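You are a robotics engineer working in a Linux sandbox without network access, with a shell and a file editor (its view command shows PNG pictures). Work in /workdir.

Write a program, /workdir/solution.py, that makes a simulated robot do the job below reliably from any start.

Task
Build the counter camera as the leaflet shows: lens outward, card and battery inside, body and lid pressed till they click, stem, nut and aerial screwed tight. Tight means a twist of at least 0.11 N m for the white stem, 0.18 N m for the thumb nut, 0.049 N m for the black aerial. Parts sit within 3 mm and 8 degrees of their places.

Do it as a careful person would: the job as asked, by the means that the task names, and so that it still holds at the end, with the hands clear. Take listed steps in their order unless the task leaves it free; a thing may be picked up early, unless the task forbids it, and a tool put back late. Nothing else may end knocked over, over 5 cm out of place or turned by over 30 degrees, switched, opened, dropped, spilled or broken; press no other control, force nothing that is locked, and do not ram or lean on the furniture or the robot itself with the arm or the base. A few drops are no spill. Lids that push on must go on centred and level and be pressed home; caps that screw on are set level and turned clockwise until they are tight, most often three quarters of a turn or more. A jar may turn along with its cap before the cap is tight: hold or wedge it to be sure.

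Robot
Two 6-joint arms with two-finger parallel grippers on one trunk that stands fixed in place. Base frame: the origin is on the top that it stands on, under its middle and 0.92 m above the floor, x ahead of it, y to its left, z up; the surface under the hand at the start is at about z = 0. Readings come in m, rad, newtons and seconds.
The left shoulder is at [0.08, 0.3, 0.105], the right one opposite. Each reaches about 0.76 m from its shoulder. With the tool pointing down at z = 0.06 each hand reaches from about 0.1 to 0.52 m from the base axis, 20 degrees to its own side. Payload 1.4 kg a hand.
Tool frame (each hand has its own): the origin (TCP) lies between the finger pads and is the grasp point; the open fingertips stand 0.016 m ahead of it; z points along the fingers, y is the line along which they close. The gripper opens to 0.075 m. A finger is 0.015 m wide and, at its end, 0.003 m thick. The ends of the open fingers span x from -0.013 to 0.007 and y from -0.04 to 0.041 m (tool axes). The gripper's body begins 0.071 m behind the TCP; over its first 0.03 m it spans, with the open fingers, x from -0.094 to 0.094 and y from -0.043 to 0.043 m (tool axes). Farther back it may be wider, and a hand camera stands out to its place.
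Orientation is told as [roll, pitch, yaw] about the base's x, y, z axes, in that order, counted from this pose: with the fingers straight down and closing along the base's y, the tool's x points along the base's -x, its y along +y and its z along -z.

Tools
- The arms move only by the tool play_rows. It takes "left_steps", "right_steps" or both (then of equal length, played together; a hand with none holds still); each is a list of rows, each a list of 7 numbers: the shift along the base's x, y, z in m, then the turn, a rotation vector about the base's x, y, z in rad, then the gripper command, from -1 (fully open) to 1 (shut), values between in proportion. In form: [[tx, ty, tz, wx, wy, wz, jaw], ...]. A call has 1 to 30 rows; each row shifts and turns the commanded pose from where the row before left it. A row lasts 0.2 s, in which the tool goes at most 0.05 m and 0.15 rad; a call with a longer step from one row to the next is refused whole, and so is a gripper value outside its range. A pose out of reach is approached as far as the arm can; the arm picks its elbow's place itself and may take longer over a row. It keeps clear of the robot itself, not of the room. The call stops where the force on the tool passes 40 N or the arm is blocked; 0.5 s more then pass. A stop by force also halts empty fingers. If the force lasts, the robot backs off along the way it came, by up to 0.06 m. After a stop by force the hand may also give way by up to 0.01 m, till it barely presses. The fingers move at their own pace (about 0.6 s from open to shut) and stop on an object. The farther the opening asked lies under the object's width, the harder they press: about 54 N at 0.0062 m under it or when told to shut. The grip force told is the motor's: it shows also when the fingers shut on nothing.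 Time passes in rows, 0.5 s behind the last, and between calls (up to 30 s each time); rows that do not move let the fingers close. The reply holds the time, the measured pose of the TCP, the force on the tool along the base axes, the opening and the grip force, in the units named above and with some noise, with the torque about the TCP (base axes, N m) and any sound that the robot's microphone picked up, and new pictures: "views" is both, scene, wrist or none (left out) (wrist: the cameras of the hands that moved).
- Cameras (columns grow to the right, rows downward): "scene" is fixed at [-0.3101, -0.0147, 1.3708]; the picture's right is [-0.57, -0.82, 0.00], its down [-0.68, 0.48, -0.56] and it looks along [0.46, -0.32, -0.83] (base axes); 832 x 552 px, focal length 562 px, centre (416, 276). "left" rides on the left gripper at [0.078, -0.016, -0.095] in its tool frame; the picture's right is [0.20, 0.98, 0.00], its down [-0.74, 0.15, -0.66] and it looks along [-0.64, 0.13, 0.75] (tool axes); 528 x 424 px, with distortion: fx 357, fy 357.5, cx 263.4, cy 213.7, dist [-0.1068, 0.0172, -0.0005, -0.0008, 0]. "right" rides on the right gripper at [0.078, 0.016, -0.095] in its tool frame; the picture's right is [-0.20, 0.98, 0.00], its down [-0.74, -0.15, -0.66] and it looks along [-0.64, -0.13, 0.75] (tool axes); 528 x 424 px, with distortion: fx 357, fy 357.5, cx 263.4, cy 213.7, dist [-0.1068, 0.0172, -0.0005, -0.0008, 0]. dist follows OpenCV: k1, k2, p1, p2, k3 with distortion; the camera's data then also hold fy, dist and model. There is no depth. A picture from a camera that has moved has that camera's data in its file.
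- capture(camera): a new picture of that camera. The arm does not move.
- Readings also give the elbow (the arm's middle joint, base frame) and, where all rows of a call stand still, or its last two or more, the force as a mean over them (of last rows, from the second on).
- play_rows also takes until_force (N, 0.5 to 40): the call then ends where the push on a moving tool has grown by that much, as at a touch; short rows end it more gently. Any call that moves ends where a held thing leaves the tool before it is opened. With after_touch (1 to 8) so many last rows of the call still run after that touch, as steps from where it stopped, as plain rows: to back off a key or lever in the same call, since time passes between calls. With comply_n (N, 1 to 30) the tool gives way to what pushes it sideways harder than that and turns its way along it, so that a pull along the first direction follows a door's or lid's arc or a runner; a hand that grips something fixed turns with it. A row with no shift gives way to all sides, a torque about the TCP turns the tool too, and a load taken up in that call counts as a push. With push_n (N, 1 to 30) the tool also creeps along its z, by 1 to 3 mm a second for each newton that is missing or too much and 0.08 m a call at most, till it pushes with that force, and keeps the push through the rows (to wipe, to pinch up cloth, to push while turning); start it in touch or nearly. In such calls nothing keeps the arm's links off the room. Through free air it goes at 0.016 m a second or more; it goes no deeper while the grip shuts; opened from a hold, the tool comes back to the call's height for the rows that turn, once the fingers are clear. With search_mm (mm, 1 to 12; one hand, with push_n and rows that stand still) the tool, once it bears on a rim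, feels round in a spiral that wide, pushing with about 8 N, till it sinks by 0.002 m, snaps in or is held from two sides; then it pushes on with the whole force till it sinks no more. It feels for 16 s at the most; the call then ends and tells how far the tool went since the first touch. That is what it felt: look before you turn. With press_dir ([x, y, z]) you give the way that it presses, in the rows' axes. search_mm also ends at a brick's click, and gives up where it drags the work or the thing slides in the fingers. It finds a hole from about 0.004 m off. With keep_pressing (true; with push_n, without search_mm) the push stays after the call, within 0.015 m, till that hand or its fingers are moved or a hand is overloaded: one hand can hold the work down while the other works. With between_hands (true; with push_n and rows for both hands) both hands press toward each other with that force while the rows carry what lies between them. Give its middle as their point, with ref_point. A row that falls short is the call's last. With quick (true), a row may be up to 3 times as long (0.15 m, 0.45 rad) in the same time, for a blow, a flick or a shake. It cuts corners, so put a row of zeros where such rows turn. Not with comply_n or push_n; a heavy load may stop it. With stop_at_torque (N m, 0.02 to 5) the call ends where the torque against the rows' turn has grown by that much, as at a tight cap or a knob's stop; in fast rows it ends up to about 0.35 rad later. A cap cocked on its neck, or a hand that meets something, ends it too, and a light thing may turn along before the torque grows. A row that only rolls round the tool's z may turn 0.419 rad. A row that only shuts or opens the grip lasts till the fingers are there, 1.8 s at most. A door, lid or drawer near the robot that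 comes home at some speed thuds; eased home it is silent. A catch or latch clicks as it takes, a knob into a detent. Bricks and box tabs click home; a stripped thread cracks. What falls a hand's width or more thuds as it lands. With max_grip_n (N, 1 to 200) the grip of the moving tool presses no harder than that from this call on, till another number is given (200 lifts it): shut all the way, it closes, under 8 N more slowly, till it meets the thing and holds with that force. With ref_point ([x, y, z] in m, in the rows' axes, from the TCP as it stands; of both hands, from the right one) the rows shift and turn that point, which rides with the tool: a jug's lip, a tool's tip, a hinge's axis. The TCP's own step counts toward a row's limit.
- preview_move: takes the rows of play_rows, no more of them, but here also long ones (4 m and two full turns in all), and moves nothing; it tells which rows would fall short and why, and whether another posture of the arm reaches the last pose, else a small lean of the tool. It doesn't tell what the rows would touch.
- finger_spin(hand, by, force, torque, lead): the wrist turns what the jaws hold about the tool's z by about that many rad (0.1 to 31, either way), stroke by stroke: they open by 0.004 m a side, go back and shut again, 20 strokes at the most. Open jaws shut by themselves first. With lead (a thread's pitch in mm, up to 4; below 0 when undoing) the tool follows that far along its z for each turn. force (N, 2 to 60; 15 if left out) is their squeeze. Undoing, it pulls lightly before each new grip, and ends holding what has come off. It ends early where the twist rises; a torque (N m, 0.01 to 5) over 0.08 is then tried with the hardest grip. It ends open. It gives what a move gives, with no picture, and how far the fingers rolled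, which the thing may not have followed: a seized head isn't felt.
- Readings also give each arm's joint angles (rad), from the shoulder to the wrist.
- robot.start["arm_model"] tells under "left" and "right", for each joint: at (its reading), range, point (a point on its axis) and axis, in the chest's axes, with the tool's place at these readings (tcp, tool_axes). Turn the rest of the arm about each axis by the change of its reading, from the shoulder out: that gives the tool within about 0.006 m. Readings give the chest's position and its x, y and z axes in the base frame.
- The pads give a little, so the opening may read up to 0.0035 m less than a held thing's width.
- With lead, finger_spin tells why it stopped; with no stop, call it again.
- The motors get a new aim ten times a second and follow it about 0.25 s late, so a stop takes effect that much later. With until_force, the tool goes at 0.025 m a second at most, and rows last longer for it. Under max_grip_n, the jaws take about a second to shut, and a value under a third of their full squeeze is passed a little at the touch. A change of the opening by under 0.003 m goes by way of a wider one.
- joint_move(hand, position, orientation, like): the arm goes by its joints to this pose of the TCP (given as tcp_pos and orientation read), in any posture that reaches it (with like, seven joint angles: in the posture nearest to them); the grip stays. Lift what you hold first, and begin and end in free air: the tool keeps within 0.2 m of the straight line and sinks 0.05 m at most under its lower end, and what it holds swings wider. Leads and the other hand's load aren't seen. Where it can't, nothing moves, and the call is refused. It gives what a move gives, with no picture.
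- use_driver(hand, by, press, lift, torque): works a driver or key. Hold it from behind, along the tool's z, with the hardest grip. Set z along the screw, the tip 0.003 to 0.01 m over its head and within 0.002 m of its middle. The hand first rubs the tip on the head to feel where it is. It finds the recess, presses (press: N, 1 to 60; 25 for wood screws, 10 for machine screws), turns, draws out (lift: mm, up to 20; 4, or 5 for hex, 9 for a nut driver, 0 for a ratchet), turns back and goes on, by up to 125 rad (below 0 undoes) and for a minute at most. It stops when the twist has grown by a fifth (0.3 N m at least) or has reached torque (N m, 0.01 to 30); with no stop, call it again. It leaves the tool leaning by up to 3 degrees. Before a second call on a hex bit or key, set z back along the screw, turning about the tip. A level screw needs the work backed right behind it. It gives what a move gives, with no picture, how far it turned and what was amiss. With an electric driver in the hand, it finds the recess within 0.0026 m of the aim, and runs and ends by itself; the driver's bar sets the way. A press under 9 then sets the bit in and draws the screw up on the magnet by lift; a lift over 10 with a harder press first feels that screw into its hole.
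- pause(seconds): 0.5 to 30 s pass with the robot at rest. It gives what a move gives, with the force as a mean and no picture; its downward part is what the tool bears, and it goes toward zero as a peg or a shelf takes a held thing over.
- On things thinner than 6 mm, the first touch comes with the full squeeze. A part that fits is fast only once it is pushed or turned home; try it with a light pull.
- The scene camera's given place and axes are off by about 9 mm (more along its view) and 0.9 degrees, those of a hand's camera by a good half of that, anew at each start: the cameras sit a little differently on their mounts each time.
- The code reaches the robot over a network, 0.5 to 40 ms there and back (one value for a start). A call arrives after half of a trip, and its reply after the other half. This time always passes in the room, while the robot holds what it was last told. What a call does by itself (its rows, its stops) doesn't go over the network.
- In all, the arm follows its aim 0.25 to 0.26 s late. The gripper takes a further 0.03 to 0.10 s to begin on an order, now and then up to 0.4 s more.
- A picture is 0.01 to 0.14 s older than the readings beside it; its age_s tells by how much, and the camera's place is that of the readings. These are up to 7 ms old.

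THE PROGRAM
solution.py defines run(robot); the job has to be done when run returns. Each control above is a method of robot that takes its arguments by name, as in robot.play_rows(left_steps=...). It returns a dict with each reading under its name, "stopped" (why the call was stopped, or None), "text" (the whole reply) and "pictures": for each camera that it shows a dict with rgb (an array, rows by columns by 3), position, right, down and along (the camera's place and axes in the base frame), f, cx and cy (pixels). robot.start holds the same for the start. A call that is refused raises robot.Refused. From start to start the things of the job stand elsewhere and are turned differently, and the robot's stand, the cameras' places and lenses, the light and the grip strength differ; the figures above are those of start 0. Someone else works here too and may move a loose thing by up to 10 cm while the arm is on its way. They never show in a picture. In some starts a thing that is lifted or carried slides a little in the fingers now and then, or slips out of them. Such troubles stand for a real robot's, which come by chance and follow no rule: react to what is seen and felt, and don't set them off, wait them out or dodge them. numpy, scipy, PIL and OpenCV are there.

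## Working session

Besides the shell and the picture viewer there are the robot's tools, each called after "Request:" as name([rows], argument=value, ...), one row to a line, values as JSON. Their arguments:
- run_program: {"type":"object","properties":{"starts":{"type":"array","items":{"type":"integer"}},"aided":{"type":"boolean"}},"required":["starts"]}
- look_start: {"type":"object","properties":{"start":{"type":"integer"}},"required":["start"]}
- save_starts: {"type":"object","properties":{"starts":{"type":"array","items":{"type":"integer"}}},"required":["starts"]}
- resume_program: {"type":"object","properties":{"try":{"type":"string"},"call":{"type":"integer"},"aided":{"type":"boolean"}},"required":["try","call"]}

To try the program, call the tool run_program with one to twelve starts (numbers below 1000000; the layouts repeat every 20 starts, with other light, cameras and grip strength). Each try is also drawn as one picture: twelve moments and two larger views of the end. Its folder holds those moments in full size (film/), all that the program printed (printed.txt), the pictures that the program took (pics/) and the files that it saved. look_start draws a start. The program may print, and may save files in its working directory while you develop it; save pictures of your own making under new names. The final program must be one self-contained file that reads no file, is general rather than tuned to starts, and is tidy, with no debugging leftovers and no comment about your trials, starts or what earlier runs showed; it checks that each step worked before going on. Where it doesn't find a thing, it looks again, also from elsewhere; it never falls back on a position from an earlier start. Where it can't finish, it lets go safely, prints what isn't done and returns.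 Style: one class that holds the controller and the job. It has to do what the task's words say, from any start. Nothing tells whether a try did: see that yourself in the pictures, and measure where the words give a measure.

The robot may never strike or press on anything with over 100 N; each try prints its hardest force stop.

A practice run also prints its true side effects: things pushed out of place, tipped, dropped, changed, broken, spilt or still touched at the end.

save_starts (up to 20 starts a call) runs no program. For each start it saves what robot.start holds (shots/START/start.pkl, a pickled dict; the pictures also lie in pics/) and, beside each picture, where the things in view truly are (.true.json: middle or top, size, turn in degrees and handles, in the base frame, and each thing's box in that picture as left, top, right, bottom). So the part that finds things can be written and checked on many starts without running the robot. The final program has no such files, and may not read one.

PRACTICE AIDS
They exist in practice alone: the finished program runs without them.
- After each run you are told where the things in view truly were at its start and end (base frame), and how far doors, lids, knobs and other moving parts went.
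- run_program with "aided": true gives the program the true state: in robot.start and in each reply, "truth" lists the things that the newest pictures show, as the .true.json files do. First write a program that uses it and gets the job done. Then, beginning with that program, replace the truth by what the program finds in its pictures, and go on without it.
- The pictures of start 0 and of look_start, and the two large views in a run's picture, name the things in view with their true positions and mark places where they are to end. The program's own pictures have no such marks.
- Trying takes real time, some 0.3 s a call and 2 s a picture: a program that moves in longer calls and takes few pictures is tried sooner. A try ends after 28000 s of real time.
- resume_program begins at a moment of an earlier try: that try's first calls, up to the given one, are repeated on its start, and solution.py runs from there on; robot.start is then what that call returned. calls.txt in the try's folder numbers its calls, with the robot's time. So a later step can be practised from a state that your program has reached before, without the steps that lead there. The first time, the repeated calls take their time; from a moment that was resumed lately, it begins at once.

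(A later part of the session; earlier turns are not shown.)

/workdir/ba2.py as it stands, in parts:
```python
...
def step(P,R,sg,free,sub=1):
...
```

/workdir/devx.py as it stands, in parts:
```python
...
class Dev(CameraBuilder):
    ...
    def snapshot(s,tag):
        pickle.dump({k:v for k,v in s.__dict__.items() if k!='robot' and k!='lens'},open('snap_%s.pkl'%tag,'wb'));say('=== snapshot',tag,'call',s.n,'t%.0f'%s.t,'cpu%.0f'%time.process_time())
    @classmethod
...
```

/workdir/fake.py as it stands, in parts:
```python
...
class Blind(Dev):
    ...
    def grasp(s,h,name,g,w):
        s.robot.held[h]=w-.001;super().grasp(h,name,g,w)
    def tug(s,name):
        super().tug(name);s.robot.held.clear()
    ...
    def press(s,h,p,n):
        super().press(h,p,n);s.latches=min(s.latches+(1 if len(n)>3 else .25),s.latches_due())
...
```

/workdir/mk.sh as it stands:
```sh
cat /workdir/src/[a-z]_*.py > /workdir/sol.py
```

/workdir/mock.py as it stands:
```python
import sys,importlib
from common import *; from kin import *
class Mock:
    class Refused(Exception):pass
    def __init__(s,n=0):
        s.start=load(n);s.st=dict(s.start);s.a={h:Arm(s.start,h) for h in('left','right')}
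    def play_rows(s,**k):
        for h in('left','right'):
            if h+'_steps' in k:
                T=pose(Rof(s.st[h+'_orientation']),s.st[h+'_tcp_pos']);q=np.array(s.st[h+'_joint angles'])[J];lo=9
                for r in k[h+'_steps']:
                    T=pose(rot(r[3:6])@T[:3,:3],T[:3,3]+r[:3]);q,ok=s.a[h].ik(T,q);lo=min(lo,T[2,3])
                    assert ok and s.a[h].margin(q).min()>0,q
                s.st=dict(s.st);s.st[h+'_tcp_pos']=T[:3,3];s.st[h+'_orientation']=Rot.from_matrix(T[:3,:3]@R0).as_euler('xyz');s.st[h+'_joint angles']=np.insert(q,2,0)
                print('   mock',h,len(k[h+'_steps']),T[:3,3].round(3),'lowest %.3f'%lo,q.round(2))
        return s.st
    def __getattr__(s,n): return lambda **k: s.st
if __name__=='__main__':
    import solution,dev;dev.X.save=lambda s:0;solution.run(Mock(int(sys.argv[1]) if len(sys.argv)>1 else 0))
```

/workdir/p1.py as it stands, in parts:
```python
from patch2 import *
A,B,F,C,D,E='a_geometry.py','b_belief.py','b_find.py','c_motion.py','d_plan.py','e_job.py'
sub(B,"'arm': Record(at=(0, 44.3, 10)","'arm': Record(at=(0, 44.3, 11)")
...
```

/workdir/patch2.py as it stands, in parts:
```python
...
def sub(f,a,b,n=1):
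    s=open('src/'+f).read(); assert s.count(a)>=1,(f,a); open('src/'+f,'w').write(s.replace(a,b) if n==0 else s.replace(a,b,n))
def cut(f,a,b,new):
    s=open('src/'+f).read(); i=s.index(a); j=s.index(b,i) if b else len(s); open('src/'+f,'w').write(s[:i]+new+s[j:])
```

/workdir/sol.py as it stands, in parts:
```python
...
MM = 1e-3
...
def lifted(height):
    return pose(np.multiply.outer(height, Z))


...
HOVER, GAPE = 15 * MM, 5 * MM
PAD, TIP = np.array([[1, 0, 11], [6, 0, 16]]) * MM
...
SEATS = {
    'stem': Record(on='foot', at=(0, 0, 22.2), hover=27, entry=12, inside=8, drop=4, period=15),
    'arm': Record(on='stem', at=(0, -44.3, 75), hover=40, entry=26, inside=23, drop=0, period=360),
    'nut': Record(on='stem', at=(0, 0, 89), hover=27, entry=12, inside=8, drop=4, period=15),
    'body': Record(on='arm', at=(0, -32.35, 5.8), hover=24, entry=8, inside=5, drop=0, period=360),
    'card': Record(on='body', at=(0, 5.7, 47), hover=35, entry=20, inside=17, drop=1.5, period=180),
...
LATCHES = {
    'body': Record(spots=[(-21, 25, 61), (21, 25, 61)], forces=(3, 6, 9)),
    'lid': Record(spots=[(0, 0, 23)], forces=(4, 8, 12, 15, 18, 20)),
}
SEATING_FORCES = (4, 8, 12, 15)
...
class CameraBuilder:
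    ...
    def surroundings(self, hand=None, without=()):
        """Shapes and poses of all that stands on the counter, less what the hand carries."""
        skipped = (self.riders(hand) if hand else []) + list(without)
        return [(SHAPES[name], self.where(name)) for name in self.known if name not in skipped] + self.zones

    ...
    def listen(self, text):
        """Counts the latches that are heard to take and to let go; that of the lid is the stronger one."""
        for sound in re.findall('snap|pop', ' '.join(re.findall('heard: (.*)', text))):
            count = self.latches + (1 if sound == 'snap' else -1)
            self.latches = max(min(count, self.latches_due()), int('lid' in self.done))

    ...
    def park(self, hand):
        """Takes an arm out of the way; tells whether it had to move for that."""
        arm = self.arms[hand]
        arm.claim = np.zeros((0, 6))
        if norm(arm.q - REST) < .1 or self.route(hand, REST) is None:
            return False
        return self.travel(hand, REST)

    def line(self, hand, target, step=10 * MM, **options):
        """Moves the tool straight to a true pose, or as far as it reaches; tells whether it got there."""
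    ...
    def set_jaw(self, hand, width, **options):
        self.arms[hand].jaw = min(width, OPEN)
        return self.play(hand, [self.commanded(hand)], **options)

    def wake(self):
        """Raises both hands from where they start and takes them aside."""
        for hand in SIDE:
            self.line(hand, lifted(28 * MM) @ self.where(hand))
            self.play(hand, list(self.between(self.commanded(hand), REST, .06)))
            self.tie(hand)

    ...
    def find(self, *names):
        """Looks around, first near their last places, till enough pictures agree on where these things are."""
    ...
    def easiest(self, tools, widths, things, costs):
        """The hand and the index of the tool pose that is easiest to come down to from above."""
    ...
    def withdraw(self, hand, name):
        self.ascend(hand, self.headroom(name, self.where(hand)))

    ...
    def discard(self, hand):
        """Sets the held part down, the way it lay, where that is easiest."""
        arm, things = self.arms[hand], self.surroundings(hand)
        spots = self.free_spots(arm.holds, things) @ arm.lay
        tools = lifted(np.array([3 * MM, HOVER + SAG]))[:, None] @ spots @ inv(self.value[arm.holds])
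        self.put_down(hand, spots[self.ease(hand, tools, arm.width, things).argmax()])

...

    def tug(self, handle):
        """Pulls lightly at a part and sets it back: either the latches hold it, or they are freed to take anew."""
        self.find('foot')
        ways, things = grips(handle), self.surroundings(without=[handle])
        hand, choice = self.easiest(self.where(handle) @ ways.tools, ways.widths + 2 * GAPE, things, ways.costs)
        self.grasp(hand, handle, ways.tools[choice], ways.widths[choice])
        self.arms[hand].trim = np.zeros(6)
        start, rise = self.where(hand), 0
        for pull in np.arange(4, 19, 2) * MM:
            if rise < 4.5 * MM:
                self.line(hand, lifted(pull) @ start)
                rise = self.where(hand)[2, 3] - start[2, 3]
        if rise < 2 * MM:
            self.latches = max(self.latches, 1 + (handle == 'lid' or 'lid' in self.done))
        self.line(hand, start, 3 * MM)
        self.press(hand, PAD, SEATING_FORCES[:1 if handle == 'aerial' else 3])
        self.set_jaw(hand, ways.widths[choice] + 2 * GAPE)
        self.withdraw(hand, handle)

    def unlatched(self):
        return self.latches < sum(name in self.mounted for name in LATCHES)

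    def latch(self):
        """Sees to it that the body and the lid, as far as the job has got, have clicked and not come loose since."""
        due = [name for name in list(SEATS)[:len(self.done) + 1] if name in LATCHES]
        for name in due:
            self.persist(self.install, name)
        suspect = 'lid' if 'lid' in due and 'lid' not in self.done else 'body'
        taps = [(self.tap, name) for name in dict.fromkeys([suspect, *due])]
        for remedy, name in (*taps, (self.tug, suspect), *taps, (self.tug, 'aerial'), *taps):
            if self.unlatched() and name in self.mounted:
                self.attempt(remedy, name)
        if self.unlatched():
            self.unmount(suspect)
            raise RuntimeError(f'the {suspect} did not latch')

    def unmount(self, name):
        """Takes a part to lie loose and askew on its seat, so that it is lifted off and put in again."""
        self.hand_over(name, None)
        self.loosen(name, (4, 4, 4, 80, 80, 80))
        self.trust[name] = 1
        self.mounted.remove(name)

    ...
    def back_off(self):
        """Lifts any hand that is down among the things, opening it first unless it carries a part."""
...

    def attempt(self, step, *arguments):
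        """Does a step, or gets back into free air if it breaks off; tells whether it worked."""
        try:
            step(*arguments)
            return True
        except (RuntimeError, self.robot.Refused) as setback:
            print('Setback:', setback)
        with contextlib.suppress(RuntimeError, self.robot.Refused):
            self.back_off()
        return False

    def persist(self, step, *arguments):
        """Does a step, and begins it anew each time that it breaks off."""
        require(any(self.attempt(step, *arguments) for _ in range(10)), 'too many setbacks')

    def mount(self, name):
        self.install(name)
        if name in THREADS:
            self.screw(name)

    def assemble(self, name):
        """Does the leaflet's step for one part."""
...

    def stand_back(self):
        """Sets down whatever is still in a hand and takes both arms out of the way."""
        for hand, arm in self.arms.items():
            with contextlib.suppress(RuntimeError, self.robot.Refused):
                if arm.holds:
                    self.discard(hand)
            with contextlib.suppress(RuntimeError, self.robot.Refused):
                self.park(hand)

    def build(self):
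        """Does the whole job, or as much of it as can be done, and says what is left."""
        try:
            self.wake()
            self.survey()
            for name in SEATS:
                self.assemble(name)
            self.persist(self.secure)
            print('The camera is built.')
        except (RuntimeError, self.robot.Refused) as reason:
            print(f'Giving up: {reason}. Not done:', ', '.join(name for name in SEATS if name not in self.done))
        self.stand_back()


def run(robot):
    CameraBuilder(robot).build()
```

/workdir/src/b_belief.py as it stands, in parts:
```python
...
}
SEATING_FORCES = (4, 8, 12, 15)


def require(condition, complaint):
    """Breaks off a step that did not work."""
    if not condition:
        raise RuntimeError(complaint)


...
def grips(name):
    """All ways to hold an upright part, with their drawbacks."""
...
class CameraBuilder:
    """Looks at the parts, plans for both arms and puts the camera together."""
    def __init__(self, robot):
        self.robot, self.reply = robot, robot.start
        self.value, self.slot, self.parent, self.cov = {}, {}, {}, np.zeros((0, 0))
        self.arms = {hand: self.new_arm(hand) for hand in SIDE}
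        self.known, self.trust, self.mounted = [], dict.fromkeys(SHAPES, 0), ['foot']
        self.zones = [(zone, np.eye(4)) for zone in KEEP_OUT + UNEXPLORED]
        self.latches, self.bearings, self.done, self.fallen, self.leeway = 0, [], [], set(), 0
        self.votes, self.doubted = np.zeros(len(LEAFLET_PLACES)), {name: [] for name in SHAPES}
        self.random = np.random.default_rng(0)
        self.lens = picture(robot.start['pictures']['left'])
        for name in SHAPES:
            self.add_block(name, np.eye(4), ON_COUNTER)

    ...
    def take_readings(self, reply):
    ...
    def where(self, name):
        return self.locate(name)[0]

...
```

```bash
cd /workdir; cat src/c_motion.py
```

```text
    def look(self, *hands, searching=False):
        """Corrects the belief by a picture from each hand; tells for the things in sight whether they are borne out."""
        seen = {}
        for hand in hands:
            pic = self.snap(hand)
            fits = self.study(hand, pic)
            seen.update({name: fit.good for name, fit in fits.items()
                         if (fit.good or fit.count > 30) and not seen.get(name)})
            if searching:
                self.search(hand, pic, fits)
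        return seen

    def snap(self, hand):
        return picture(self.call('capture', camera=hand)['pictures'][hand])

    # ------------------------------------------------------------ room

    def riders(self, name):
        """A thing and all that is mounted on it."""
        return [name] + [rider for other in self.known if self.parent[other] == name for rider in self.riders(other)]

    def load(self, hand):
        """Points on all that a hand carries, in its tool frame."""
        return np.vstack([np.zeros((0, 3))] + [place(self.relation(name, hand)[0], SHAPES[name].skin)
                                               for name in self.riders(hand)[1:]])

    def surroundings(self, hand=None, without=()):
        """Shapes and poses of all that stands on the counter, less what the hand carries."""
        skipped = (self.riders(hand) if hand else []) + list(without)
        return [(SHAPES[name], self.where(name)) for name in self.known if name not in skipped] + self.zones

    def room(self, hand, q, width=None, load=None, things=None):
        """The least clearance at each posture, for the fingers with their load and for the arm."""
        arm = self.arms[hand]
        tool, balls = self.posture(hand, np.reshape(q, (-1, 6)))
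        skin = np.vstack([fingers(round(width or arm.width, 3)).skin, self.load(hand) if load is None else load])
        points = np.concatenate([balls, place(tool, skin)], 1)
        free = points[..., 2].copy()
        for form, frame in self.surroundings(hand) if things is None else things:
            free = np.minimum(free, distances(form, frame, points))
        count = len(arm.radii)
        gripper = slice(count - len(GRIPPER), count)
        upper_arm = norm(balls[:, gripper, None] - balls[:, None, :3], axis=-1) - arm.radii[:3] + 10 * MM
        free[:, gripper] = np.minimum(free[:, gripper], upper_arm.min(-1))
        return free[:, count:].min(1), (free[:, :count] - arm.radii).min(1)

    def is_sound(self, hand, q):
        """Which postures keep the wrist from locking, and lie well off those that the robot has refused."""
        away = norm(q[..., None, :] - self.arms[hand].refused, axis=-1)
        return (np.abs(q[..., 4] - np.pi / 2) < 1.22) & (away > .3).all(-1)

    def cover(self, hand, q, width=None):
        """Balls that cover an arm with its fingers and load at each posture."""
        arm = self.arms[hand]
        tool, balls = self.posture(hand, np.reshape(q, (-1, 6)))
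        skin = np.vstack([fingers(round(width or arm.width, 3)).skin[::9], self.load(hand)[::12]])
        return np.concatenate([balls, place(tool, skin)], 1), np.r_[arm.radii, np.full(len(skin), 8 * MM)]

    def apart(self, hand, q, width=None):
        """The clearance at each posture from the other arm and from the postures that it has claimed."""
        mate = self.arms[OTHER[hand]]
        points, radii = self.cover(hand, q, width)
        free = np.full(len(points), np.inf)
        others, sizes = self.cover(OTHER[hand], np.vstack([mate.q, mate.claim]))
        for centres in others:
            gaps = cdist(points.reshape(-1, 3), centres) - sizes
            free = np.minimum(free, (gaps.min(1).reshape(len(points), -1) - radii).min(1))
        return free - 8 * MM

    def claim(self, hand, postures):
        """Keeps the other arm out of the postures in which a hand is about to work."""
        arm, mate = self.arms[hand], OTHER[hand]
        self.arms[mate].claim, arm.claim = np.zeros((2, 0, 6))
        if self.apart(hand, postures, OPEN).min() < 30 * MM:
            self.park(mate)
        arm.claim = np.reshape(postures, (-1, 6))

    def between(self, start, end, step=.05):
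        count = int(np.abs(end - start).max() / step) + 1
        return start + np.outer(np.arange(1, count + 1) / count, end - start)

    def route(self, hand, goal):
        """Postures to pass on a free way to the goal, high over the counter; None if there is none."""
        arm, things = self.arms[hand], self.surroundings(hand)
        ends, load = np.array([arm.q, goal]), self.load(hand)
        load = np.vstack([load, load[::2] - SAG * self.where(hand)[2, :3]])

        def free(q):
            return np.min([*self.room(hand, q, arm.width, load, things), self.apart(hand, q)], axis=0)

        places, slack = self.posture(hand, ends)[0][:, :3, 3], free(ends) - 1.5 * MM

        def passable(q):
            tool = self.posture(hand, q)[0]
            away = norm(tool[:, None, :3, 3] - places, axis=2)
            needed = np.minimum((slack + .15 * away).min(1), 16 * MM)
            aside = norm(tool[:, None, :2, 3] - places[:, :2], axis=2)
            high = np.minimum((places[:, 2] + .8 * aside - 10 * MM).min(1), .12)
            return (free(q) > needed) & (tool[:, 2, 3] > high)

        def clear(start, end):
            stretch = (end - start) * min(1, .15 / np.abs(end - start).max().clip(MM))
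            legs = (start, end, .05), (start, start + stretch, .015), (end - stretch, end, .015)
            return all(passable(self.between(*leg)).all() for leg in legs)

        if clear(*ends):
            return [goal]
        raised = self.posture(hand, ends)[0][:, None] + lifted(np.linspace(.02, .12, 4)) - np.eye(4)
        above = self.joints_for(hand, raised, ends[:, None])[0].reshape(-1, 6)
        mixes = ends[0] + self.random.random((300, 1)) * (ends[1] - ends[0])
        scatter = self.random.normal(size=(300, 6)) * (.3, .35, .35, .4, .4, .5) * np.linspace(.3, 1.5, 300)[:, None]
        stops = np.vstack([above, mixes + scatter - (0, .15, .1, .1, 0, 0), REST])
        stops = stops.clip(arm.limits[0] + .08, arm.limits[1] - .08)
        stops = stops[passable(stops)]
        nodes = np.vstack([ends, stops])
        lengths = norm((nodes[:, None] - nodes) * (1.5, 1.5, 1.2, .8, .6, .4), axis=2) + .1
        checked = set()
        for _ in range(250):
            before = shortest_path(lengths, indices=0, return_predecessors=True)[1]
            way = [1]
            while way[-1] > 0:
                way.append(before[way[-1]])
            if way[-1] < 0:
                break
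            blocked = next((leg for leg in zip(way, way[1:])
                            if leg not in checked and not (clear(*nodes[list(leg)]) and not checked.add(leg))), None)
            if blocked is None:
                return list(nodes[way[-2::-1]])
            lengths[blocked] = lengths[blocked[::-1]] = np.inf
        return None

    # ------------------------------------------------------------ moving

    def call(self, tool, **arguments):
        reply = getattr(self.robot, tool)(**arguments)
        if 'left_tcp_pos' in reply:
            self.take_readings(reply)
            self.listen(reply['text'])
        return reply

    def listen(self, text):
        """Counts the latches that are heard to take and to let go; that of the lid is the stronger one."""
        for sound in re.findall('snap|pop', ' '.join(re.findall('heard: (.*)', text))):
            count = self.latches + (1 if sound == 'snap' else -1)
            self.latches = max(min(count, self.latches_due()), int('lid' in self.done))

    def latches_due(self):
        return sum(self.parent[name] is not None for name in LATCHES)

    def rows(self, hand, postures):
        """Rows that take the commanded pose through the postures, and the pose where they end."""
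        arm = self.arms[hand]
        poses = np.concatenate([[arm.aim], self.chain(hand, np.array(postures) + arm.trim).tool])
        turns = rotvec(poses[1:] @ inv(poses[:-1]))
        shifts = np.diff(poses[:, :3, 3], axis=0)
        parts = np.ceil(np.maximum(norm(shifts, axis=1) / .049, norm(turns, axis=1) / .148)).clip(1).astype(int)
        rows = np.c_[shifts / parts[:, None], turns / parts[:, None], np.full(len(parts), 1 - 2 * arm.jaw / OPEN)]
        return np.repeat(rows, parts, axis=0), poses[-1]

    def play(self, hand, postures, **options):
        """Moves through the postures; tells whether the arm got to the end."""
        arm = self.arms[hand]
        rows, arm.aim = self.rows(hand, postures)
        for first in range(0, len(rows), 30):
            reply = self.call('play_rows', **{hand + '_steps': rows[first:first + 30].tolist()}, **options)
            if re.search('commanded pose|out of reach', reply['text']):
                arm.aim, arm.trim, arm.tied = self.read_pose(hand), np.zeros(6), False
                if 'out of reach' in reply['text']:
                    arm.refused = np.vstack([arm.refused, postures[-1]])
                if arm.holds and 'left the tool' in reply['text']:
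                    self.lose(hand)
                return False
        return True

    def commanded(self, hand):
        arm = self.arms[hand]
        return self.ideal_joints(hand, arm.aim, arm.q)[0] - arm.trim

    def travel(self, hand, goal, jaw=None):
        """Takes the arm to a posture by a free way; the other arm makes room if need be, unless it is at work."""
        arm = self.arms[hand]
        way = self.route(hand, goal)
        if way is None and not len(self.arms[OTHER[hand]].claim) and self.park(OTHER[hand]):
            way = self.route(hand, goal)
        if way is None:
            return False
        arm.trim = np.zeros(6)
        postures, start = [], self.commanded(hand)
        for end in way:
            fine = np.vstack([start, self.between(start, end, .02)])
            tools = self.chain(hand, fine).tool
            steps = np.abs(gap(tools[:-1], tools[1:]))
            pace = np.maximum(norm(steps[:, :3], axis=1) / .04, norm(steps[:, 3:], axis=1) / .135).max() * len(steps)
            count = int(pace) + 2
            postures += list(start + np.outer(np.r_[(np.arange(1, count) - .4) / (count - .8), 1], end - start))
            start = end
        if not self.play(hand, postures + [goal]):
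            return False
        if not arm.tied or norm(gap(arm.aim, self.read_pose(hand))[:3]) > 12 * MM:
            self.tie(hand)
        return bool(arm.holds) or jaw in (None, arm.jaw) or self.set_jaw(hand, jaw)

    def tie(self, hand):
        """Makes the commanded pose, which a stop leaves a little uncertain, a known one again."""
        arm = self.arms[hand]
        turn = Rotation.from_matrix((arm.aim @ FINGERS_DOWN)[:3, :3]).as_euler('xyz')
        with contextlib.suppress(self.robot.Refused):
            self.call('joint_move', hand=hand, position=arm.aim[:3, 3].tolist(), orientation=turn.tolist(),
                      like=self.reply[hand + '_joint angles'])
            arm.tied = True

    def park(self, hand):
        """Takes an arm out of the way; tells whether it had to move for that."""
        arm = self.arms[hand]
        arm.claim = np.zeros((0, 6))
        if norm(arm.q - REST) < .1 or self.route(hand, REST) is None:
            return False
        return self.travel(hand, REST)

    def line(self, hand, target, step=10 * MM, **options):
        """Moves the tool straight to a true pose, or as far as it reaches; tells whether it got there."""
        start = self.commanded(hand)
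        begin = self.posture(hand, start)[0]
        way = gap(begin, target)
        count = int(max(norm(way[:3]) / step, norm(way[3:]) / .1)) + 1
        shares = np.arange(1, count + 1)[:, None] / count
        postures, margins = self.joints_for(hand, begin @ pose(shares * way[:3], shares * way[3:]), start)
        reached, (low, high) = np.cumprod(margins > -.5) > 0, self.arms[hand].limits
        return reached[0] and self.play(hand, postures[reached].clip(low + .02, high - .02), **options) and reached[-1]

    def settle(self, hand, target, point=PAD, tolerance=.8 * MM, tries=5):
        """Nudges the command till the readings put a point of the tool where the target has it."""
        arm = self.arms[hand]
        goal = self.joints_for(hand, target, arm.q)[0]
        for _ in range(tries):
            miss = place(self.where(hand), point[None]) - place(target, point[None])
            if norm(miss * (1, 1, .5)) < tolerance and norm(gap(self.where(hand), target)[3:]) < .02:
                return True
            arm.trim = (self.commanded(hand) + arm.trim - goal + .9 * (goal - arm.q)).clip(-.02, .02)
            self.play(hand, [goal])
        arm.tied &= np.abs(arm.trim).max() < .02
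        return False

    def bear(self, hand, posture, force, point=PAD):
        """Leans the soft arm from a posture so that a point of the tool bears straight down with that force."""
        now = self.chain(hand, posture)
        levers = np.cross(now.axes, place(now.tool, point[None])[0] - now.points)[:, 2]
        self.arms[hand].trim = np.zeros(6)
        self.play(hand, self.between(self.commanded(hand), posture - force * levers / STIFFNESS, .012))

    def ascend(self, hand, height):
        """Raises the tool straight up, and makes up for what it falls short."""
        target = lifted(height) @ self.where(hand)
        self.line(hand, target)
        short = target[2, 3] - self.where(hand)[2, 3]
        if short > 4 * MM:
            self.line(hand, lifted(short) @ target)

    def set_jaw(self, hand, width, **options):
        self.arms[hand].jaw = min(width, OPEN)
        return self.play(hand, [self.commanded(hand)], **options)

    def wake(self):
        """Raises both hands from where they start and takes them aside."""
        for hand in SIDE:
            self.line(hand, lifted(28 * MM) @ self.where(hand))
            self.play(hand, list(self.between(self.commanded(hand), REST, .06)))
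            self.tie(hand)

    # ------------------------------------------------------------ viewpoints

    def viewpoints(self, hand, point, distance, elevation, rows=(70, 150), count=900):
        """Postures with room around them from which a hand's camera sees a point."""
        draw = self.random.uniform
        up, about = draw(*elevation, count) * DEG, draw(-np.pi, np.pi, count)
        sight = np.c_[np.cos(up) * np.cos(about), np.cos(up) * np.sin(about), -np.sin(up)]
        ray = rays(self.lens, np.c_[draw(230, 300, count), draw(*rows, count)])
        axis = np.cross(ray, sight)
        aimed = pose(turn=unit(axis) * np.arctan2(norm(axis, axis=1), (ray * sight).sum(1))[:, None])
        cameras = pose(point - sight * draw(*distance, (count, 1)), sight * draw(-np.pi, np.pi, (count, 1))) @ aimed
        tools = cameras @ inv(self.value[hand, 'camera'])
        q, margins = self.joints_for(hand, tools)
        kept = np.flatnonzero((margins > .08) & self.is_sound(hand, q) & (tools[:, 2, 3] > .1))
        if len(kept):
            kept = kept[np.min([*self.room(hand, q[kept], OPEN), self.apart(hand, q[kept], OPEN)], axis=0) > 22 * MM]
        return q[kept], cameras[kept]

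    def view(self, hand, name, crossed):
        """Goes to where a camera best sees a part at its seat, across the present line of sight of a hand's camera."""
        arm, seat = self.arms[hand], SEATS[name]
        point = place(self.seat(name), np.array([[*GRIPS[name].at[:2], seat.entry]]) * MM)[0]
        blind = unit((self.where((crossed, 'camera'))[:3, 3] - point) * (1, 1, .2))
        postures, cameras = self.viewpoints(hand, point, (.13, .33), (8, 65), (40, 190), 4000)
        screens, back = self.screens(hand), self.where((hand, 'camera'))
        about = adjoint(inv(self.where(name)) @ pose(point))
        sight = cameras[:, :3, 3] - point
        crossing = norm(np.cross(unit(sight), blind), axis=1)
        order = np.argsort(norm(sight, axis=1) / .1 - 2 * crossing + .3 * norm(postures - arm.q, axis=1))[:30]
        worth = []
        for q, camera in zip(postures[order], cameras[order]):
            change = inv(camera) @ back
            planes = {key: p if key == hand else moved_planes(p, change, 0) for key, p in screens[0].items()}
            moved = planes, np.c_[place(change, screens[1][:, :3]), screens[1][:, 3]]
            blur = np.zeros((6, 6))
            for thing in (name, seat.on):
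                seen = outline(self.lens, SHAPES[thing], inv(camera) @ self.where(thing), self.screen_for(thing, moved))
                rows = seen.rows[seen.rim] @ adjoint(inv(self.where(thing)) @ self.where(name)) @ about
                blur += inv(rows.T @ rows + np.diag(1 / np.square([4e-3] * 3 + [.05] * 3)))
            own = blind @ self.where(name)[:3, :3]
            worth.append(-np.log(own @ blur[:3, :3] @ own + .1 * blur[:3, :3].trace()) - .15 * norm(q - arm.q))
        return any(self.travel(hand, postures[order[k]], OPEN) for k in np.argsort(worth)[::-1][:3])

    def glance(self, interest):
        """Looks from where a free hand sees most of the counter's cells of interest; returns the cells seen."""
        options = []
        for hand, arm in self.arms.items():
            points = self.random.choice(COUNTER, 1500, p=interest / interest.sum())
            mate = self.arms[OTHER[hand]]
            balls = self.posture(OTHER[hand], mate.q)[1]
            for q, camera in list(zip(*self.viewpoints(hand, points, (.24, .36), (45, 85), count=len(points))))[:60]:
                cells = place(inv(camera), COUNTER)
                seen = (np.abs(project(self.lens, cells) - (264, 125)) < (215, 85)).all(1) & (norm(cells, axis=1) < .4)
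                seen[seen] = ~behind_balls(cells[seen], np.c_[place(inv(camera), balls), mate.radii])
                way = norm(q - arm.q)
                if way > .2:
                    options.append((interest @ seen / (2 + way) * (.2 if arm.holds else 1), hand, q, seen))
        for _, hand, q, seen in sorted(options, key=lambda option: -option[0])[:4]:
            if self.travel(hand, q, OPEN):
                self.look(hand, searching=True)
                return seen
        for hand in SIDE:
            self.park(hand)
        return np.zeros(len(COUNTER), bool)

    def find(self, *names):
        """Looks around, first near their last places, till enough pictures agree on where these things are."""
        unseen = np.ones(len(COUNTER))
        for count in range(30 + 4 * len(names)):
            missing = [name for name in names if self.trust[self.root(name)] < 2 + 2 * (name in self.fallen)]
            if not missing:
                return
            for name in missing * (count == 24):
                self.doubted[name] = []
            interest = unseen * (1 if any(map(self.is_lost, missing)) else 1e-3)
            for name in set(missing) & set(self.known):
                away = distances(SHAPES[name], self.where(name), COUNTER)
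                near = away < away.min() + 15 * MM
                interest += 8 * unseen * (away < .11) if self.is_lost(name) else 40 * near / near.sum() * unseen ** .3
            for arm in self.arms.values():
                arm.claim = np.zeros((0, 6))
            unseen[self.glance(interest)] *= .25
        raise RuntimeError('found no ' + ' and no '.join(missing))

    def survey(self):
        """Finds all things of the job, keeping high over the counter till their places are known."""
        with contextlib.suppress(RuntimeError):
            self.find(*SHAPES)
        self.find('leaflet', 'foot', *SEATS)
        edge = min(place(self.where(name), SHAPES[name].corners)[:, 1].min() for name in SEATS) - 30 * MM
        self.zones = [(zone, np.eye(4)) for zone in KEEP_OUT] + [(GOODS, pose(min(edge, -.28) * Y))]
```

```bash
cd /workdir; cat src/d_plan.py; grep -n "thud, thud\|snap, pop" runs/*/log.txt | grep -v HEARD | cut -c1-200; grep -h "Setback" runs/031_start60/log.txt | sort | uniq -c | sort -rn; grep "snapshot" runs/031_start60/log.txt | tr '\n' ' ' | sed 's/=== snapshot//g' | cut -c1-2500
```

```text
    # ------------------------------------------------------------ planning

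    def ease(self, hand, tools, widths, things, load=np.zeros((0, 3))):
        """How well each column of tool poses suits a hand with its jaws so wide; below 0: not at all."""
        q, margins = self.joints_for(hand, tools)
        ease = np.minimum(margins.min(0) - .05, .25) / .25
        ease[~self.is_sound(hand, q).all(0)] = -1
        widths = np.broadcast_to(widths, ease.shape)
        for width in np.unique(widths):
            chosen = np.flatnonzero((ease > 0) & (widths == width))
            if len(chosen):
                tips, arm = self.room(hand, q[:, chosen], min(width, OPEN), load, things)
                free = np.minimum((tips + 2 * MM) / (4 * MM), (arm + self.leeway) / (12 * MM)).reshape(len(tools), -1).min(0)
                ease[chosen] = np.minimum(ease[chosen], free - .4)
        return ease

    def pick_ease(self, hand, name, frame, things):
        """How well each grip suits a part that lies at a pose."""
        ways = grips(name)
        tools = lifted(np.array([0, HOVER, max(HOVER + SAG, clearing(name))]))[:, None] @ frame @ ways.tools
        return self.ease(hand, tools, ways.widths + 2 * GAPE, things)

    def seat_ease(self, hand, name, frame, things):
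        """How well each grip suits for taking a part down to its seat, in the best of its turns."""
        ways, seat = grips(name), SEATS[name]
        rises = np.array([seat.drop * MM, max(seat.hover * MM, seat.drop * MM + clearing(name))])
        ease = self.ease(hand, frame @ lifted(rises)[:, None] @ ways.tools, ways.widths + GAPE, things)
        alike = np.abs(wrapped(ways.yaws[:, None] - ways.yaws, seat.period * DEG)) < 1e-3
        alike &= (ways.pitches[:, None] == ways.pitches) & ~ways.spare[:, None] & ~ways.spare
        return np.where(alike, ease, -1).max(1)

    def stroke_plan(self, name):
        """The hand and the tool poses, in clockwise order, for the longest stroke around a part on its seat."""
        ways, things, plans = grips(name), self.surroundings(without=[name]), []
        over = clearing(name)
        tools = pose(self.seat(name)[:3, 3]) @ lifted(np.array([0, 5 * MM, over]))[:, None] @ ways.tools
        for hand in SIDE:
            ease, access = (self.ease(hand, poses, ways.widths + 2 * GAPE, things) for poses in (tools[:2], tools[2:]))
            for pitch in np.unique(ways.pitches):
                ring = np.tile(np.flatnonzero(ways.pitches == pitch)[::-1], 2)
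                for first, length in itertools.product(range(len(ALL_ROUND)), range(3, 11)):
                    run = ring[first:first + length]
                    if ease[run].min() > .2 and access[run].max() > 0:
                        worth = np.log(length) + .3 * ease[run].min() + .1 * ease[run].mean() - awkwardness(pitch)
                        plans.append(Record(hand=hand, tools=ways.tools[run], over=over, door=access[run].argmax(),
                                            worth=worth))
        require(plans, f'no hand has room to turn the {name}')
        return max(plans, key=lambda plan: plan.worth)

    def bearing_worth(self, bearing, lying):
        """How well the rest of the job goes with the arm pointing that way; lying tells how the parts can be taken."""
        frames = {'foot': pose(self.where('foot')[:3, 3], bearing * Z)}
        stand, worth = self.surroundings(without=SEATS), 0
        for name, seat in SEATS.items():
            frames[name] = frames[seat.on] @ pose(np.multiply(seat.at, MM))
            if name in lying:
                later = list(SEATS)[list(SEATS).index(name) + 1:]
                things = stand + [(SHAPES[other], self.where(other)) for other in later]
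                seated = np.array([self.seat_ease(hand, name, frames[name], things) for hand in SIDE])
                direct, relayed = (np.where(ease > 0, ease - grips(name).costs, -4).max()
                                   for ease in (np.minimum(seated, lying[name]), seated))
                aside = norm(self.where(name)[:2, 3] - frames['arm'][:2, 3] + .03 * frames['arm'][:2, 1])
                worth += max(direct, relayed - (4 if name == 'card' else .7)) - (name != 'arm') * max(0, 3 - aside / .033)
            stand = stand + [(SHAPES[name], frames[name])]
        return worth

    def choose_bearing(self):
        """Turns the frame of the round stem, and with it all later seats, the way that suits best with room to spare."""
        lying = {name: [self.pick_ease(hand, name, self.where(name), self.surroundings(without=[name])) for hand in SIDE]
                 for name in SEATS if name not in ('stem', 'nut')}
        bearings = np.arange(24) * 15 * DEG
        worth = np.array([self.bearing_worth(bearing, lying) for bearing in bearings])
        worth = sum(weight * np.roll(worth, shift) for shift, weight in ((-1, .4), (0, 1), (1, .8), (2, .3)))
        self.turn_frame('stem', bearings[worth.argmax()] - heading(self.where('stem')))

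    def turn_frame(self, name, angle):
        """Takes the frame of a symmetric thing to be turned about its axis."""
        self.value[name] = self.value[name] @ yawed(angle)

    def cramped(self, name):
        """Breaks off for lack of room at a part; the next plan may use up some of the arm's margin."""
        self.leeway = min(self.leeway + 3 * MM, 6 * MM)
        self.distrust(name, f'no hand gets the {name} to its seat')

    def transfer_plan(self, name):
        """The hand and grip to take a part with, and a place to set it down on the way if it needs one."""
        things, ways = self.surroundings(without=[name]), grips(name)
        lying = np.array([self.pick_ease(hand, name, self.where(name), things) for hand in SIDE])
        seated = np.array([self.seat_ease(hand, name, self.seat(name), things) for hand in SIDE])

        def best(first, second):
            ease = np.minimum(first, second)
            worth = np.where(ease > 0, ease - ways.costs, -9)
            side, choice = np.unravel_index(worth.argmax(), worth.shape)
            return Record(hand=list(SIDE)[side], grip=ways.tools[choice], width=ways.widths[choice],
                          worth=worth.max(), relay=None)

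        plans = [best(lying, seated)]
        if plans[0].worth < .1 and name != 'card':
            for spot in self.free_spots(name, things):
                relay = np.array([self.pick_ease(hand, name, spot, things) for hand in SIDE])
                plan = best(lying, relay)
                plan.relay, plan.worth = spot, min(plan.worth, best(relay, seated).worth) - .7
                plans.append(plan)
        plan = max(plans, key=lambda plan: plan.worth)
        if plan.worth < -5:
            self.cramped(name)
        return plan

    def rescue_grips(self, hand, name, frame, things):
        """The best few grips from above on a part that lies any way up, raised so that the tips clear the counter."""
        ways = fallen_grips(name)
        tools = frame @ ways.tools
        chosen = (tools[:, 2, 2] < -np.cos(32 * DEG)) & (np.abs(tools[:, 2, 1]) < .4) & (ways.widths < OPEN - GAPE)
        tools, widths = tools[chosen], ways.widths[chosen]
        if not len(tools):
            return []
        lowest = np.array([place(tool, fingers(round(width, 3)).corners)[:, 2].min() for tool, width in zip(tools, widths)])
        rises = (MM - lowest).clip(0, 6.5 * MM)
        tools = lifted(rises) @ tools
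        ease = self.ease(hand, lifted(np.array([0, HOVER, HOVER + SAG]))[:, None] @ tools, widths + 2 * GAPE, things)
        worth = .3 * ease - (1 + 200 * rises) * np.arccos(-tools[:, 2, 2].clip(-1)) - 3 * np.abs(tools[:, 2, 1])
        worth -= 20 * (place(ways.tools[chosen], PAD[None])[:, 0, 2] - SHAPES[name].middle[2] + 8 * MM).clip(0)
        return [Record(hand=hand, grip=inv(frame) @ tools[k], width=widths[k], worth=worth[k], relay=None)
                for k in np.argsort(-worth) if ease[k] > 0][:6]

    @staticmethod
    def takeovers(name, held, seated):
        """The worth of each grip that suits the seat, for a hand that takes a part out of the other's fingers."""
        ways, worth = grips(name), np.full(len(seated), -9.)
        for k in np.flatnonzero((seated > 0) & (ways.tools[:, :3, 2] @ held.grip[:3, 2] < .3)):
            path = ways.tools[k] @ lifted(-np.linspace(0, STANDOFF, 4))
            points = place(path, fingers(round(ways.widths[k] + 2 * GAPE, 3)).skin)
            free = min(distances(fingers(round(held.width + gape, 3)), held.grip, points).min() for gape in (0, 2 * GAPE))
            if free > 2 * MM:
                worth[k] = min(seated[k], free / (8 * MM)) - ways.costs[k]
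        return worth

    def passing_plan(self, name, held, count=5000):
        """A pose in the air and a grip with which the other hand takes over a part that is held so; None if there is none."""
        giver, taker, ways, things = held.hand, OTHER[held.hand], grips(name), self.surroundings(without=[name])
        worth = self.takeovers(name, held, self.seat_ease(taker, name, self.seat(name), things))
        if worth.max() < -5:
            return None
        choices = self.random.choice(len(worth), count, p=np.exp(2 * worth) / np.exp(2 * worth).sum())
        spots = self.random.choice(self.free_spots(name, things, 200)[:, :3, 3], count)
        spots[:, 2] = self.random.uniform(.15, .3, count)
        frames = pose(spots, Rotation.from_quat(self.random.normal(size=(count, 4))).as_rotvec())
        worth = worth[choices] - 2 * spots[:, 2]
        for hand, back in itertools.product((giver, taker), (0, STANDOFF)):
            tools = frames @ (held.grip if hand == giver else ways.tools[choices]) @ lifted(-back)
            ease = self.ease(hand, tools[None], OPEN, things)
            frames, choices, worth = (values[(ease > .4) & (worth > -5)] for values in (frames, choices, worth + ease / 2))
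            if not len(frames):
                return None
        for k in np.argsort(-worth):
            (mine, radii), (theirs, sizes) = (self.cover(hand, self.joints_for(hand, frames[k] @ grip)[0])
                                              for hand, grip in ((giver, held.grip), (taker, ways.tools[choices[k]])))
            gaps, balls = cdist(mine[0], theirs[0]) - radii[:, None] - sizes, len(self.arms[giver].radii)
            if min(gaps[:balls].min(), gaps[:, :balls].min()) > 12 * MM:
                return Record(frame=frames[k], grip=ways.tools[choices[k]], width=ways.widths[choices[k]], worth=worth[k])
        return None

    def rescue_plan(self, name):
        """The hand and grip to take up a fallen part so that the other takes it over, or else to bring it nearer."""
        things, frame = self.surroundings(without=[name]), self.where(name)
        plans = [plan for hand in SIDE for plan in self.rescue_grips(hand, name, frame, things)]
        if not plans:
            self.cramped(name)
        plans.sort(key=lambda plan: -plan.worth)
        passings = ((plan, self.passing_plan(name, plan)) for plan in plans)
        found = list(itertools.islice((pair for pair in passings if pair[1]), 4))
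        if found:
            return max(found, key=lambda pair: pair[0].worth + pair[1].worth)[0]
        spots = self.free_spots(name, things) @ grounded(name, frame)
        tools = (lifted(HOVER) @ spots @ plans[0].grip)[None]
        plans[0].relay = spots[np.min([self.ease(hand, tools, OPEN, things) for hand in SIDE], axis=0).argmax()]
        return plans[0]

    def easiest(self, tools, widths, things, costs):
        """The hand and the index of the tool pose that is easiest to come down to from above."""
        tools = lifted(np.array([0, HOVER, 2.5 * HOVER]))[:, None] @ tools
        ease = np.array([self.ease(hand, tools, widths, things) for hand in SIDE])
        require(ease.max() > 0, 'no hand has room to get there')
        way = np.array([norm(gap(self.where(hand), tools[0])[:, 3:], axis=1) for hand in SIDE])
        side, choice = np.unravel_index(np.where(ease > 0, ease - costs - .05 * way, -9).argmax(), ease.shape)
        return list(SIDE)[side], choice

    def free_spots(self, name, things, count=40):
        """Poses on the bare counter, in reach of the arms, where a part has room around it."""
        spots = np.c_[self.random.uniform((.17, -.17), (.45, .35), (600, 2)), np.zeros(600)]
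        columns = spots[:, None] + np.outer([5, 40, 100, 150], MM * Z)
        free = np.min([distances(form, frame, columns).min(1) for form, frame in things], axis=0)
        spots = spots[np.argsort(-np.minimum(free - SHAPES[name].radius, 40 * MM), kind='stable')[:count]]
        return pose(spots, np.outer(self.random.uniform(0, 2 * np.pi, count), Z))

    def seat(self, name):
        """The pose of a part that sits in its place."""
        return self.where(SEATS[name].on) @ pose(np.multiply(SEATS[name].at, MM))
runs/012_start12/log.txt:39:#660 t829 play_r l n2 [307.3  94.3 193.7] F[-2.  4. 12.] M0.01 w0.0 g3  heard: snap, pop
runs/015_start22/log.txt:856:#763 t1202 play l n2 [349.6   1.8 191. ] F[-1.  2. 14.] M0.07 w0.0 g0  heard: snap, pop
runs/021_start38/log.txt:603:#518 t797 play l n2 [310.3   2.6 191.6] F[-4.  4. 11.] M0.04 w0.0 g0  heard: snap, pop
runs/029_start49/log.txt:187:#138 t257 play l n14 [ 343.6 -127.   183.6] F[ 2. -3.  3.] M-0.04 w74.9 g0  heard: thud, thud
runs/029_start65/log.txt:202:#154 t262 play l n8 [286.3 171.7 244.3] F[ 1.  0. -2.] M-0.06 w75.1 g0  left hand out of reach, approached as far as the arm can: row 7 (row 7: joint 4 at its end (1 is at
runs/030_start49/log.txt:97:#71 t157 play r n1 [332.7 -30.  153.5] F[-1.  0.  0.] M-0.01 w74.4 g0  heard: thud, thud
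runs/031_start72/log.txt:687:#588 t834 play r n3 [372.8 -59.  192. ] F[-0.  1. 11.] M-0.01 w0.2 g30  heard: snap, pop
     39 PRINT Setback: the lid was not where it had been seen
     19 PRINT Setback: no hand gets the lid to its seat
     12 PRINT Setback: the body was not where it had been seen
     10 PRINT Setback: found no lid
      7 PRINT Setback: too many setbacks
      5 PRINT Setback: the lid has moved
      4 PRINT Setback: the fingers missed the lid
      3 PRINT Setback: the lid did not latch
      1 PRINT Setback: the left arm found no free way
 stem call 116 t242 cpu66  arm call 237 t414 cpu80  nut call 276 t471 cpu103  body call 450 t743 cpu126  card call 489 t791 cpu137  battery call 541 t847 cpu148  lid call 578 t893 cpu158  back726 call 726 t1096 cpu178  back774 call 774 t1152 cpu190  back780 call 780 t1166 cpu194  back786 call 786 t1177 cpu198  back792 call 792 t1187 cpu201  back798 call 798 t1201 cpu206  back804 call 804 t1215 cpu210  back811 call 811 t1239 cpu218  back811 call 811 t1239 cpu218  back838 call 838 t1287 cpu239  back916 call 916 t1466 cpu296  back948 call 948 t1558 cpu371  back1004 call 1004 t1764 cpu507  back1058 call 1058 t1939 cpu612  back1071 call 1071 t1986 cpu642  back1133 call 1133 t2134 cpu719  back1140 call 1140 t2150 cpu724  back1147 call 1147 t2167 cpu729  back1154 call 1154 t2182 cpu733  back1161 call 1161 t2200 cpu738  back1167 call 1167 t2213 cpu742  back1173 call 1173 t2228 cpu746  back1173 call 1173 t2228 cpu746  back1205 call 1205 t2291 cpu774  back1284 call 1284 t2504 cpu862  back1360 call 1360 t2795 cpu1051  back1436 call 1436 t3086 cpu1241  back1493 call 1493 t3279 cpu1381  back1551 call 1551 t3485 cpu1513  back1573 call 1573 t3552 cpu1561  back1576 call 1576 t3563 cpu1570  back1589 call 1589 t3601 cpu1589  back1667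 call 1667 t3879 cpu1769  back1667 call 1667 t3879 cpu1769  back1719 call 1719 t4060 cpu1894  back1725 call 1725 t4079 cpu1910  back1731 call 1731 t4103 cpu1927  back1737 call 1737 t4119 cpu1940  back1793 call 1793 t4310 cpu2077  back1799 call 1799 t4336 cpu2101  back1815 call 1815 t4398 cpu2146  back1877 call 1877 t4588 cpu2270  back1900 call 1900 t4668 cpu2323  back1914 call 1914 t4706 cpu2349  back1914 call 1914 t4706 cpu2349  back1933 call 1933 t4766 cpu2385  back2002 call 2002 t5031 cpu2561  back2004 call 2004 t5043 cpu2570  back2068 call 2068 t5288 cpu2730  back2085 call 2085 t5335 cpu2761  back2162 call 2162 t5599 cpu2947  back2175 call 2175 t5654 cpu2987  back2253 call 2253 t5943 cpu3173  back2330 call 2330 t6274 cpu3403  back2355 call 2355 t6359 cpu3454  back2356 call 2356 t6361 cpu3454  back2372 call 2372 t6412 cpu3491  back2393 call 2393 t6477 cpu3532  back2413 call 2413 t6550 cpu3592  back2489 call 2489 t6843 cpu3792  back2497 call 2497 t6867 cpu3809  back2507 call 2507 t6893 cpu3829  back2541 call 2541 t7005 cpu3896  back2603 call 2603 t7189 cpu4012  back2617 call 2617 t7229 cpu4039  back2617 call 2617 t7229 cpu4039  back2617 call 2617 t7229 cpu4039  back2648 call 2648 t7319 cpu4094  back2656 call 2656 t7337 cpu4110  back2665 call 2
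```

```bash
cd /workdir; rm -rf src_old8; cp -r src src_old8; cat patch2.py; cat > p3.py <<'EOF'
from patch2 import *
E='e_job'
cut(E,'    def tug(self, handle):','    def unmount(self, name):','''    def tug(self, handle):
        """Pulls lightly at a part and sets it back; if it comes up without a pop, its latch was open."""
        self.find('foot')
        ways, things = grips(handle), self.surroundings(without=[handle])
        hand, choice = self.easiest(self.where(handle) @ ways.tools, ways.widths + 2 * GAPE, things, ways.costs)
        self.grasp(hand, handle, ways.tools[choice], ways.widths[choice])
        self.arms[hand].trim = np.zeros(6)
        start, rise = self.where(hand), 0
        counted, self.latches = self.latches, 1 + (handle == 'lid' or 'lid' in self.done)
        supposed = self.latches
        for pull in np.arange(4, 19, 2) * MM:
            if rise < 4.5 * MM and self.latches == supposed:
                self.line(hand, lifted(pull) @ start)
                rise = self.where(hand)[2, 3] - start[2, 3]
        if rise > 2 * MM and self.latches == supposed:
            self.latches = counted
        self.line(hand, start, 3 * MM)
        self.press(hand, PAD, SEATING_FORCES[:1 if handle == 'aerial' else 3])
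        self.set_jaw(hand, ways.widths[choice] + 2 * GAPE)
        self.withdraw(hand, handle)

    def unlatched(self):
        return self.latches < sum(name in self.mounted for name in LATCHES)

    def suspect(self):
        """The part whose latch is taken to be open; that is the lid only while the body holds."""
        return 'lid' if self.latches and 'lid' not in self.done else 'body'

    def remedy(self, step, name):
        if self.unlatched() and name in self.mounted:
            self.attempt(step, name)

    def tap_home(self):
        """Taps the parts in turn till all latches have taken; pressing the lid may let the body's go."""
        for name in ['body'] * (self.suspect() == 'body') + ['lid', 'body'] * ('lid' in self.mounted):
            self.remedy(self.tap, name)

    def latch(self):
        """Sees to it that the body and the lid, as far as the job has got, have clicked and not come loose since."""
        for name in list(SEATS)[:len(self.done) + 1]:
            if name in LATCHES:
                self.persist(self.install, name)
        self.tap_home()
        for handle in ('aerial', None):
            self.remedy(self.tug, handle if handle in self.mounted else self.suspect())
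            self.tap_home()
        if self.unlatched():
            name = self.suspect()
            self.unmount(name)
            raise RuntimeError(f'the {name} did not latch')

''')
sub(E,'''        for handle in ('aerial', None):
            self.remedy(self.tug, handle if handle in self.mounted else self.suspect())
            self.tap_home()
''','''        for again in (False, True):
            self.remedy(self.tug, 'aerial' if again and 'aerial' in self.done else self.suspect())
            self.tap_home()
''')
cut(E,'    def attempt(self, step','    def mount(self, name):','''    def attempt(self, step, *arguments):
        """Does a step, or gets back into free air if it breaks off; tells whether it worked."""
        require(self.patience > 0, 'too many setbacks')
        try:
            step(*arguments)
            return True
        except self.setbacks as setback:
            print('Setback:', setback)
        self.patience -= 1
        with contextlib.suppress(*self.setbacks):
            self.back_off()
        return False

    def persist(self, step, *arguments):
        """Does a step, and begins it anew each time that it breaks off."""
        while not self.attempt(step, *arguments):
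            continue

''')
cut(E,'    def stand_back(self):',None,'''    def stand_back(self):
        """Sets down whatever is still in a hand and takes both arms out of the way."""
        for hand, arm in self.arms.items():
            with contextlib.suppress(*self.setbacks):
                if arm.holds:
                    self.discard(hand)
            with contextlib.suppress(*self.setbacks):
                self.park(hand)

    def build(self):
        """Does the whole job, or as much of it as can be done, and says what is left."""
        try:
            self.wake()
            self.persist(self.survey)
            for name in SEATS:
                self.assemble(name)
            self.persist(self.secure)
            print('The camera is built.')
        except self.setbacks as reason:
            left = [name for name in SEATS if name not in self.done or name not in self.mounted]
            print(f'Giving up: {reason}. Not done:', ', '.join(left + ['the last check of latches and stem']))
        finally:
            self.stand_back()


def run(robot):
    CameraBuilder(robot).build()
''')
sub('b_belief','''        self.robot, self.reply = robot, robot.start
''','''        self.robot, self.reply = robot, robot.start
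        self.setbacks, self.patience = (RuntimeError, ValueError, robot.Refused), PATIENCE
''')
sub('b_belief','''SEATING_FORCES = (4, 8, 12, 15)
''','''SEATING_FORCES = (4, 8, 12, 15)
# After how many setbacks the job is given up, and for how many of them a vain search of the whole counter counts.
PATIENCE, VAIN_SEARCH = 28, 5
''')
sub('c_motion','''        raise RuntimeError('found no ' ''','''        self.patience -= VAIN_SEARCH
        raise RuntimeError('found no ' ''')
sub('c_motion','''            self.take_readings(reply)
            self.listen(reply['text'])
''','''            self.take_readings(reply)
        self.listen(reply['text'])
''')
EOF
python3 p3.py && sh mk.sh && awk 'length>120{print FILENAME":"FNR": "length}' src/*.py; sed -n 615,625p runs/031_start60/calls.txt; grep -n "def capture" -A8 fake.py; grep -n "'text'\|text" mock.py | head
```

```text
import re
def sub(f,a,b,n=1):
    s=open('src/'+f).read(); assert s.count(a)>=1,(f,a); open('src/'+f,'w').write(s.replace(a,b) if n==0 else s.replace(a,b,n))
def cut(f,a,b,new):
    s=open('src/'+f).read(); i=s.index(a); j=s.index(b,i) if b else len(s); open('src/'+f,'w').write(s[:i]+new+s[j:])
615 940.4 s play_rows
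616 940.4 s capture
617 940.8 s capture
618 942.4 s play_rows
619 944.1 s play_rows
620 945.3 s play_rows
621 945.3 s capture
622 945.6 s capture
623 947.0 s play_rows
624 948.7 s play_rows
625 948.7 s capture
32:    def capture(s,camera):return dict(pictures={camera:dict(s.start['pictures'][camera],rgb=s.start['pictures'][camera]['rgb']*0)},text='')
33-    def __getattr__(s,n):return lambda **k:s.st
34-class Blind(Dev):
35-    def look(s,*hands,searching=False):
36-        for h in hands*searching:
37-            back=inv(s.where((h,'camera')));new=[]
38-            for k,o in s.robot.T.items():
39-                p=place(back,np.array([o['centre']]) if k!='leaflet' else place(tpose(o)@yawed(0),np.array([[-.2,-.09,0]])))
40-                if s.trust[k]<2 and in_view(s.lens,p,30)[0] and norm(p)<.42:Traceback (most recent call last):
  File "/workdir/p3.py", line 3, in <module>
    cut(E,'    def tug(self, handle):','    def unmount(self, name):','''    def tug(self, handle):
    ~~~^^^^^^^^^^^^^^^^^^^^^^^^^^^^^^^^^^^^^^^^^^^^^^^^^^^^^^^^^^^^^^^^^^^^^^^^^^^^^^^^^^^^^^^^^^^^
            """Pulls lightly at a part and sets it back; if it comes up without a pop, its latch was open."""
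            ^^^^^^^^^^^^^^^^^^^^^^^^^^^^^^^^^^^^^^^^^^^^^^^^^^^^^^^^^^^^^^^^^^^^^^^^^^^^^^^^^^^^^^^^^^^^^^^^^
    ...<48 lines>...
    
    
    ''')
    ^^^^
  File "/workdir/patch2.py", line 5, in cut
    s=open('src/'+f).read(); i=s.index(a); j=s.index(b,i) if b else len(s); open('src/'+f,'w').write(s[:i]+new+s[j:])
      ~~~~^^^^^^^^^^
FileNotFoundError: [Errno 2] No such file or directory: 'src/e_job'
```

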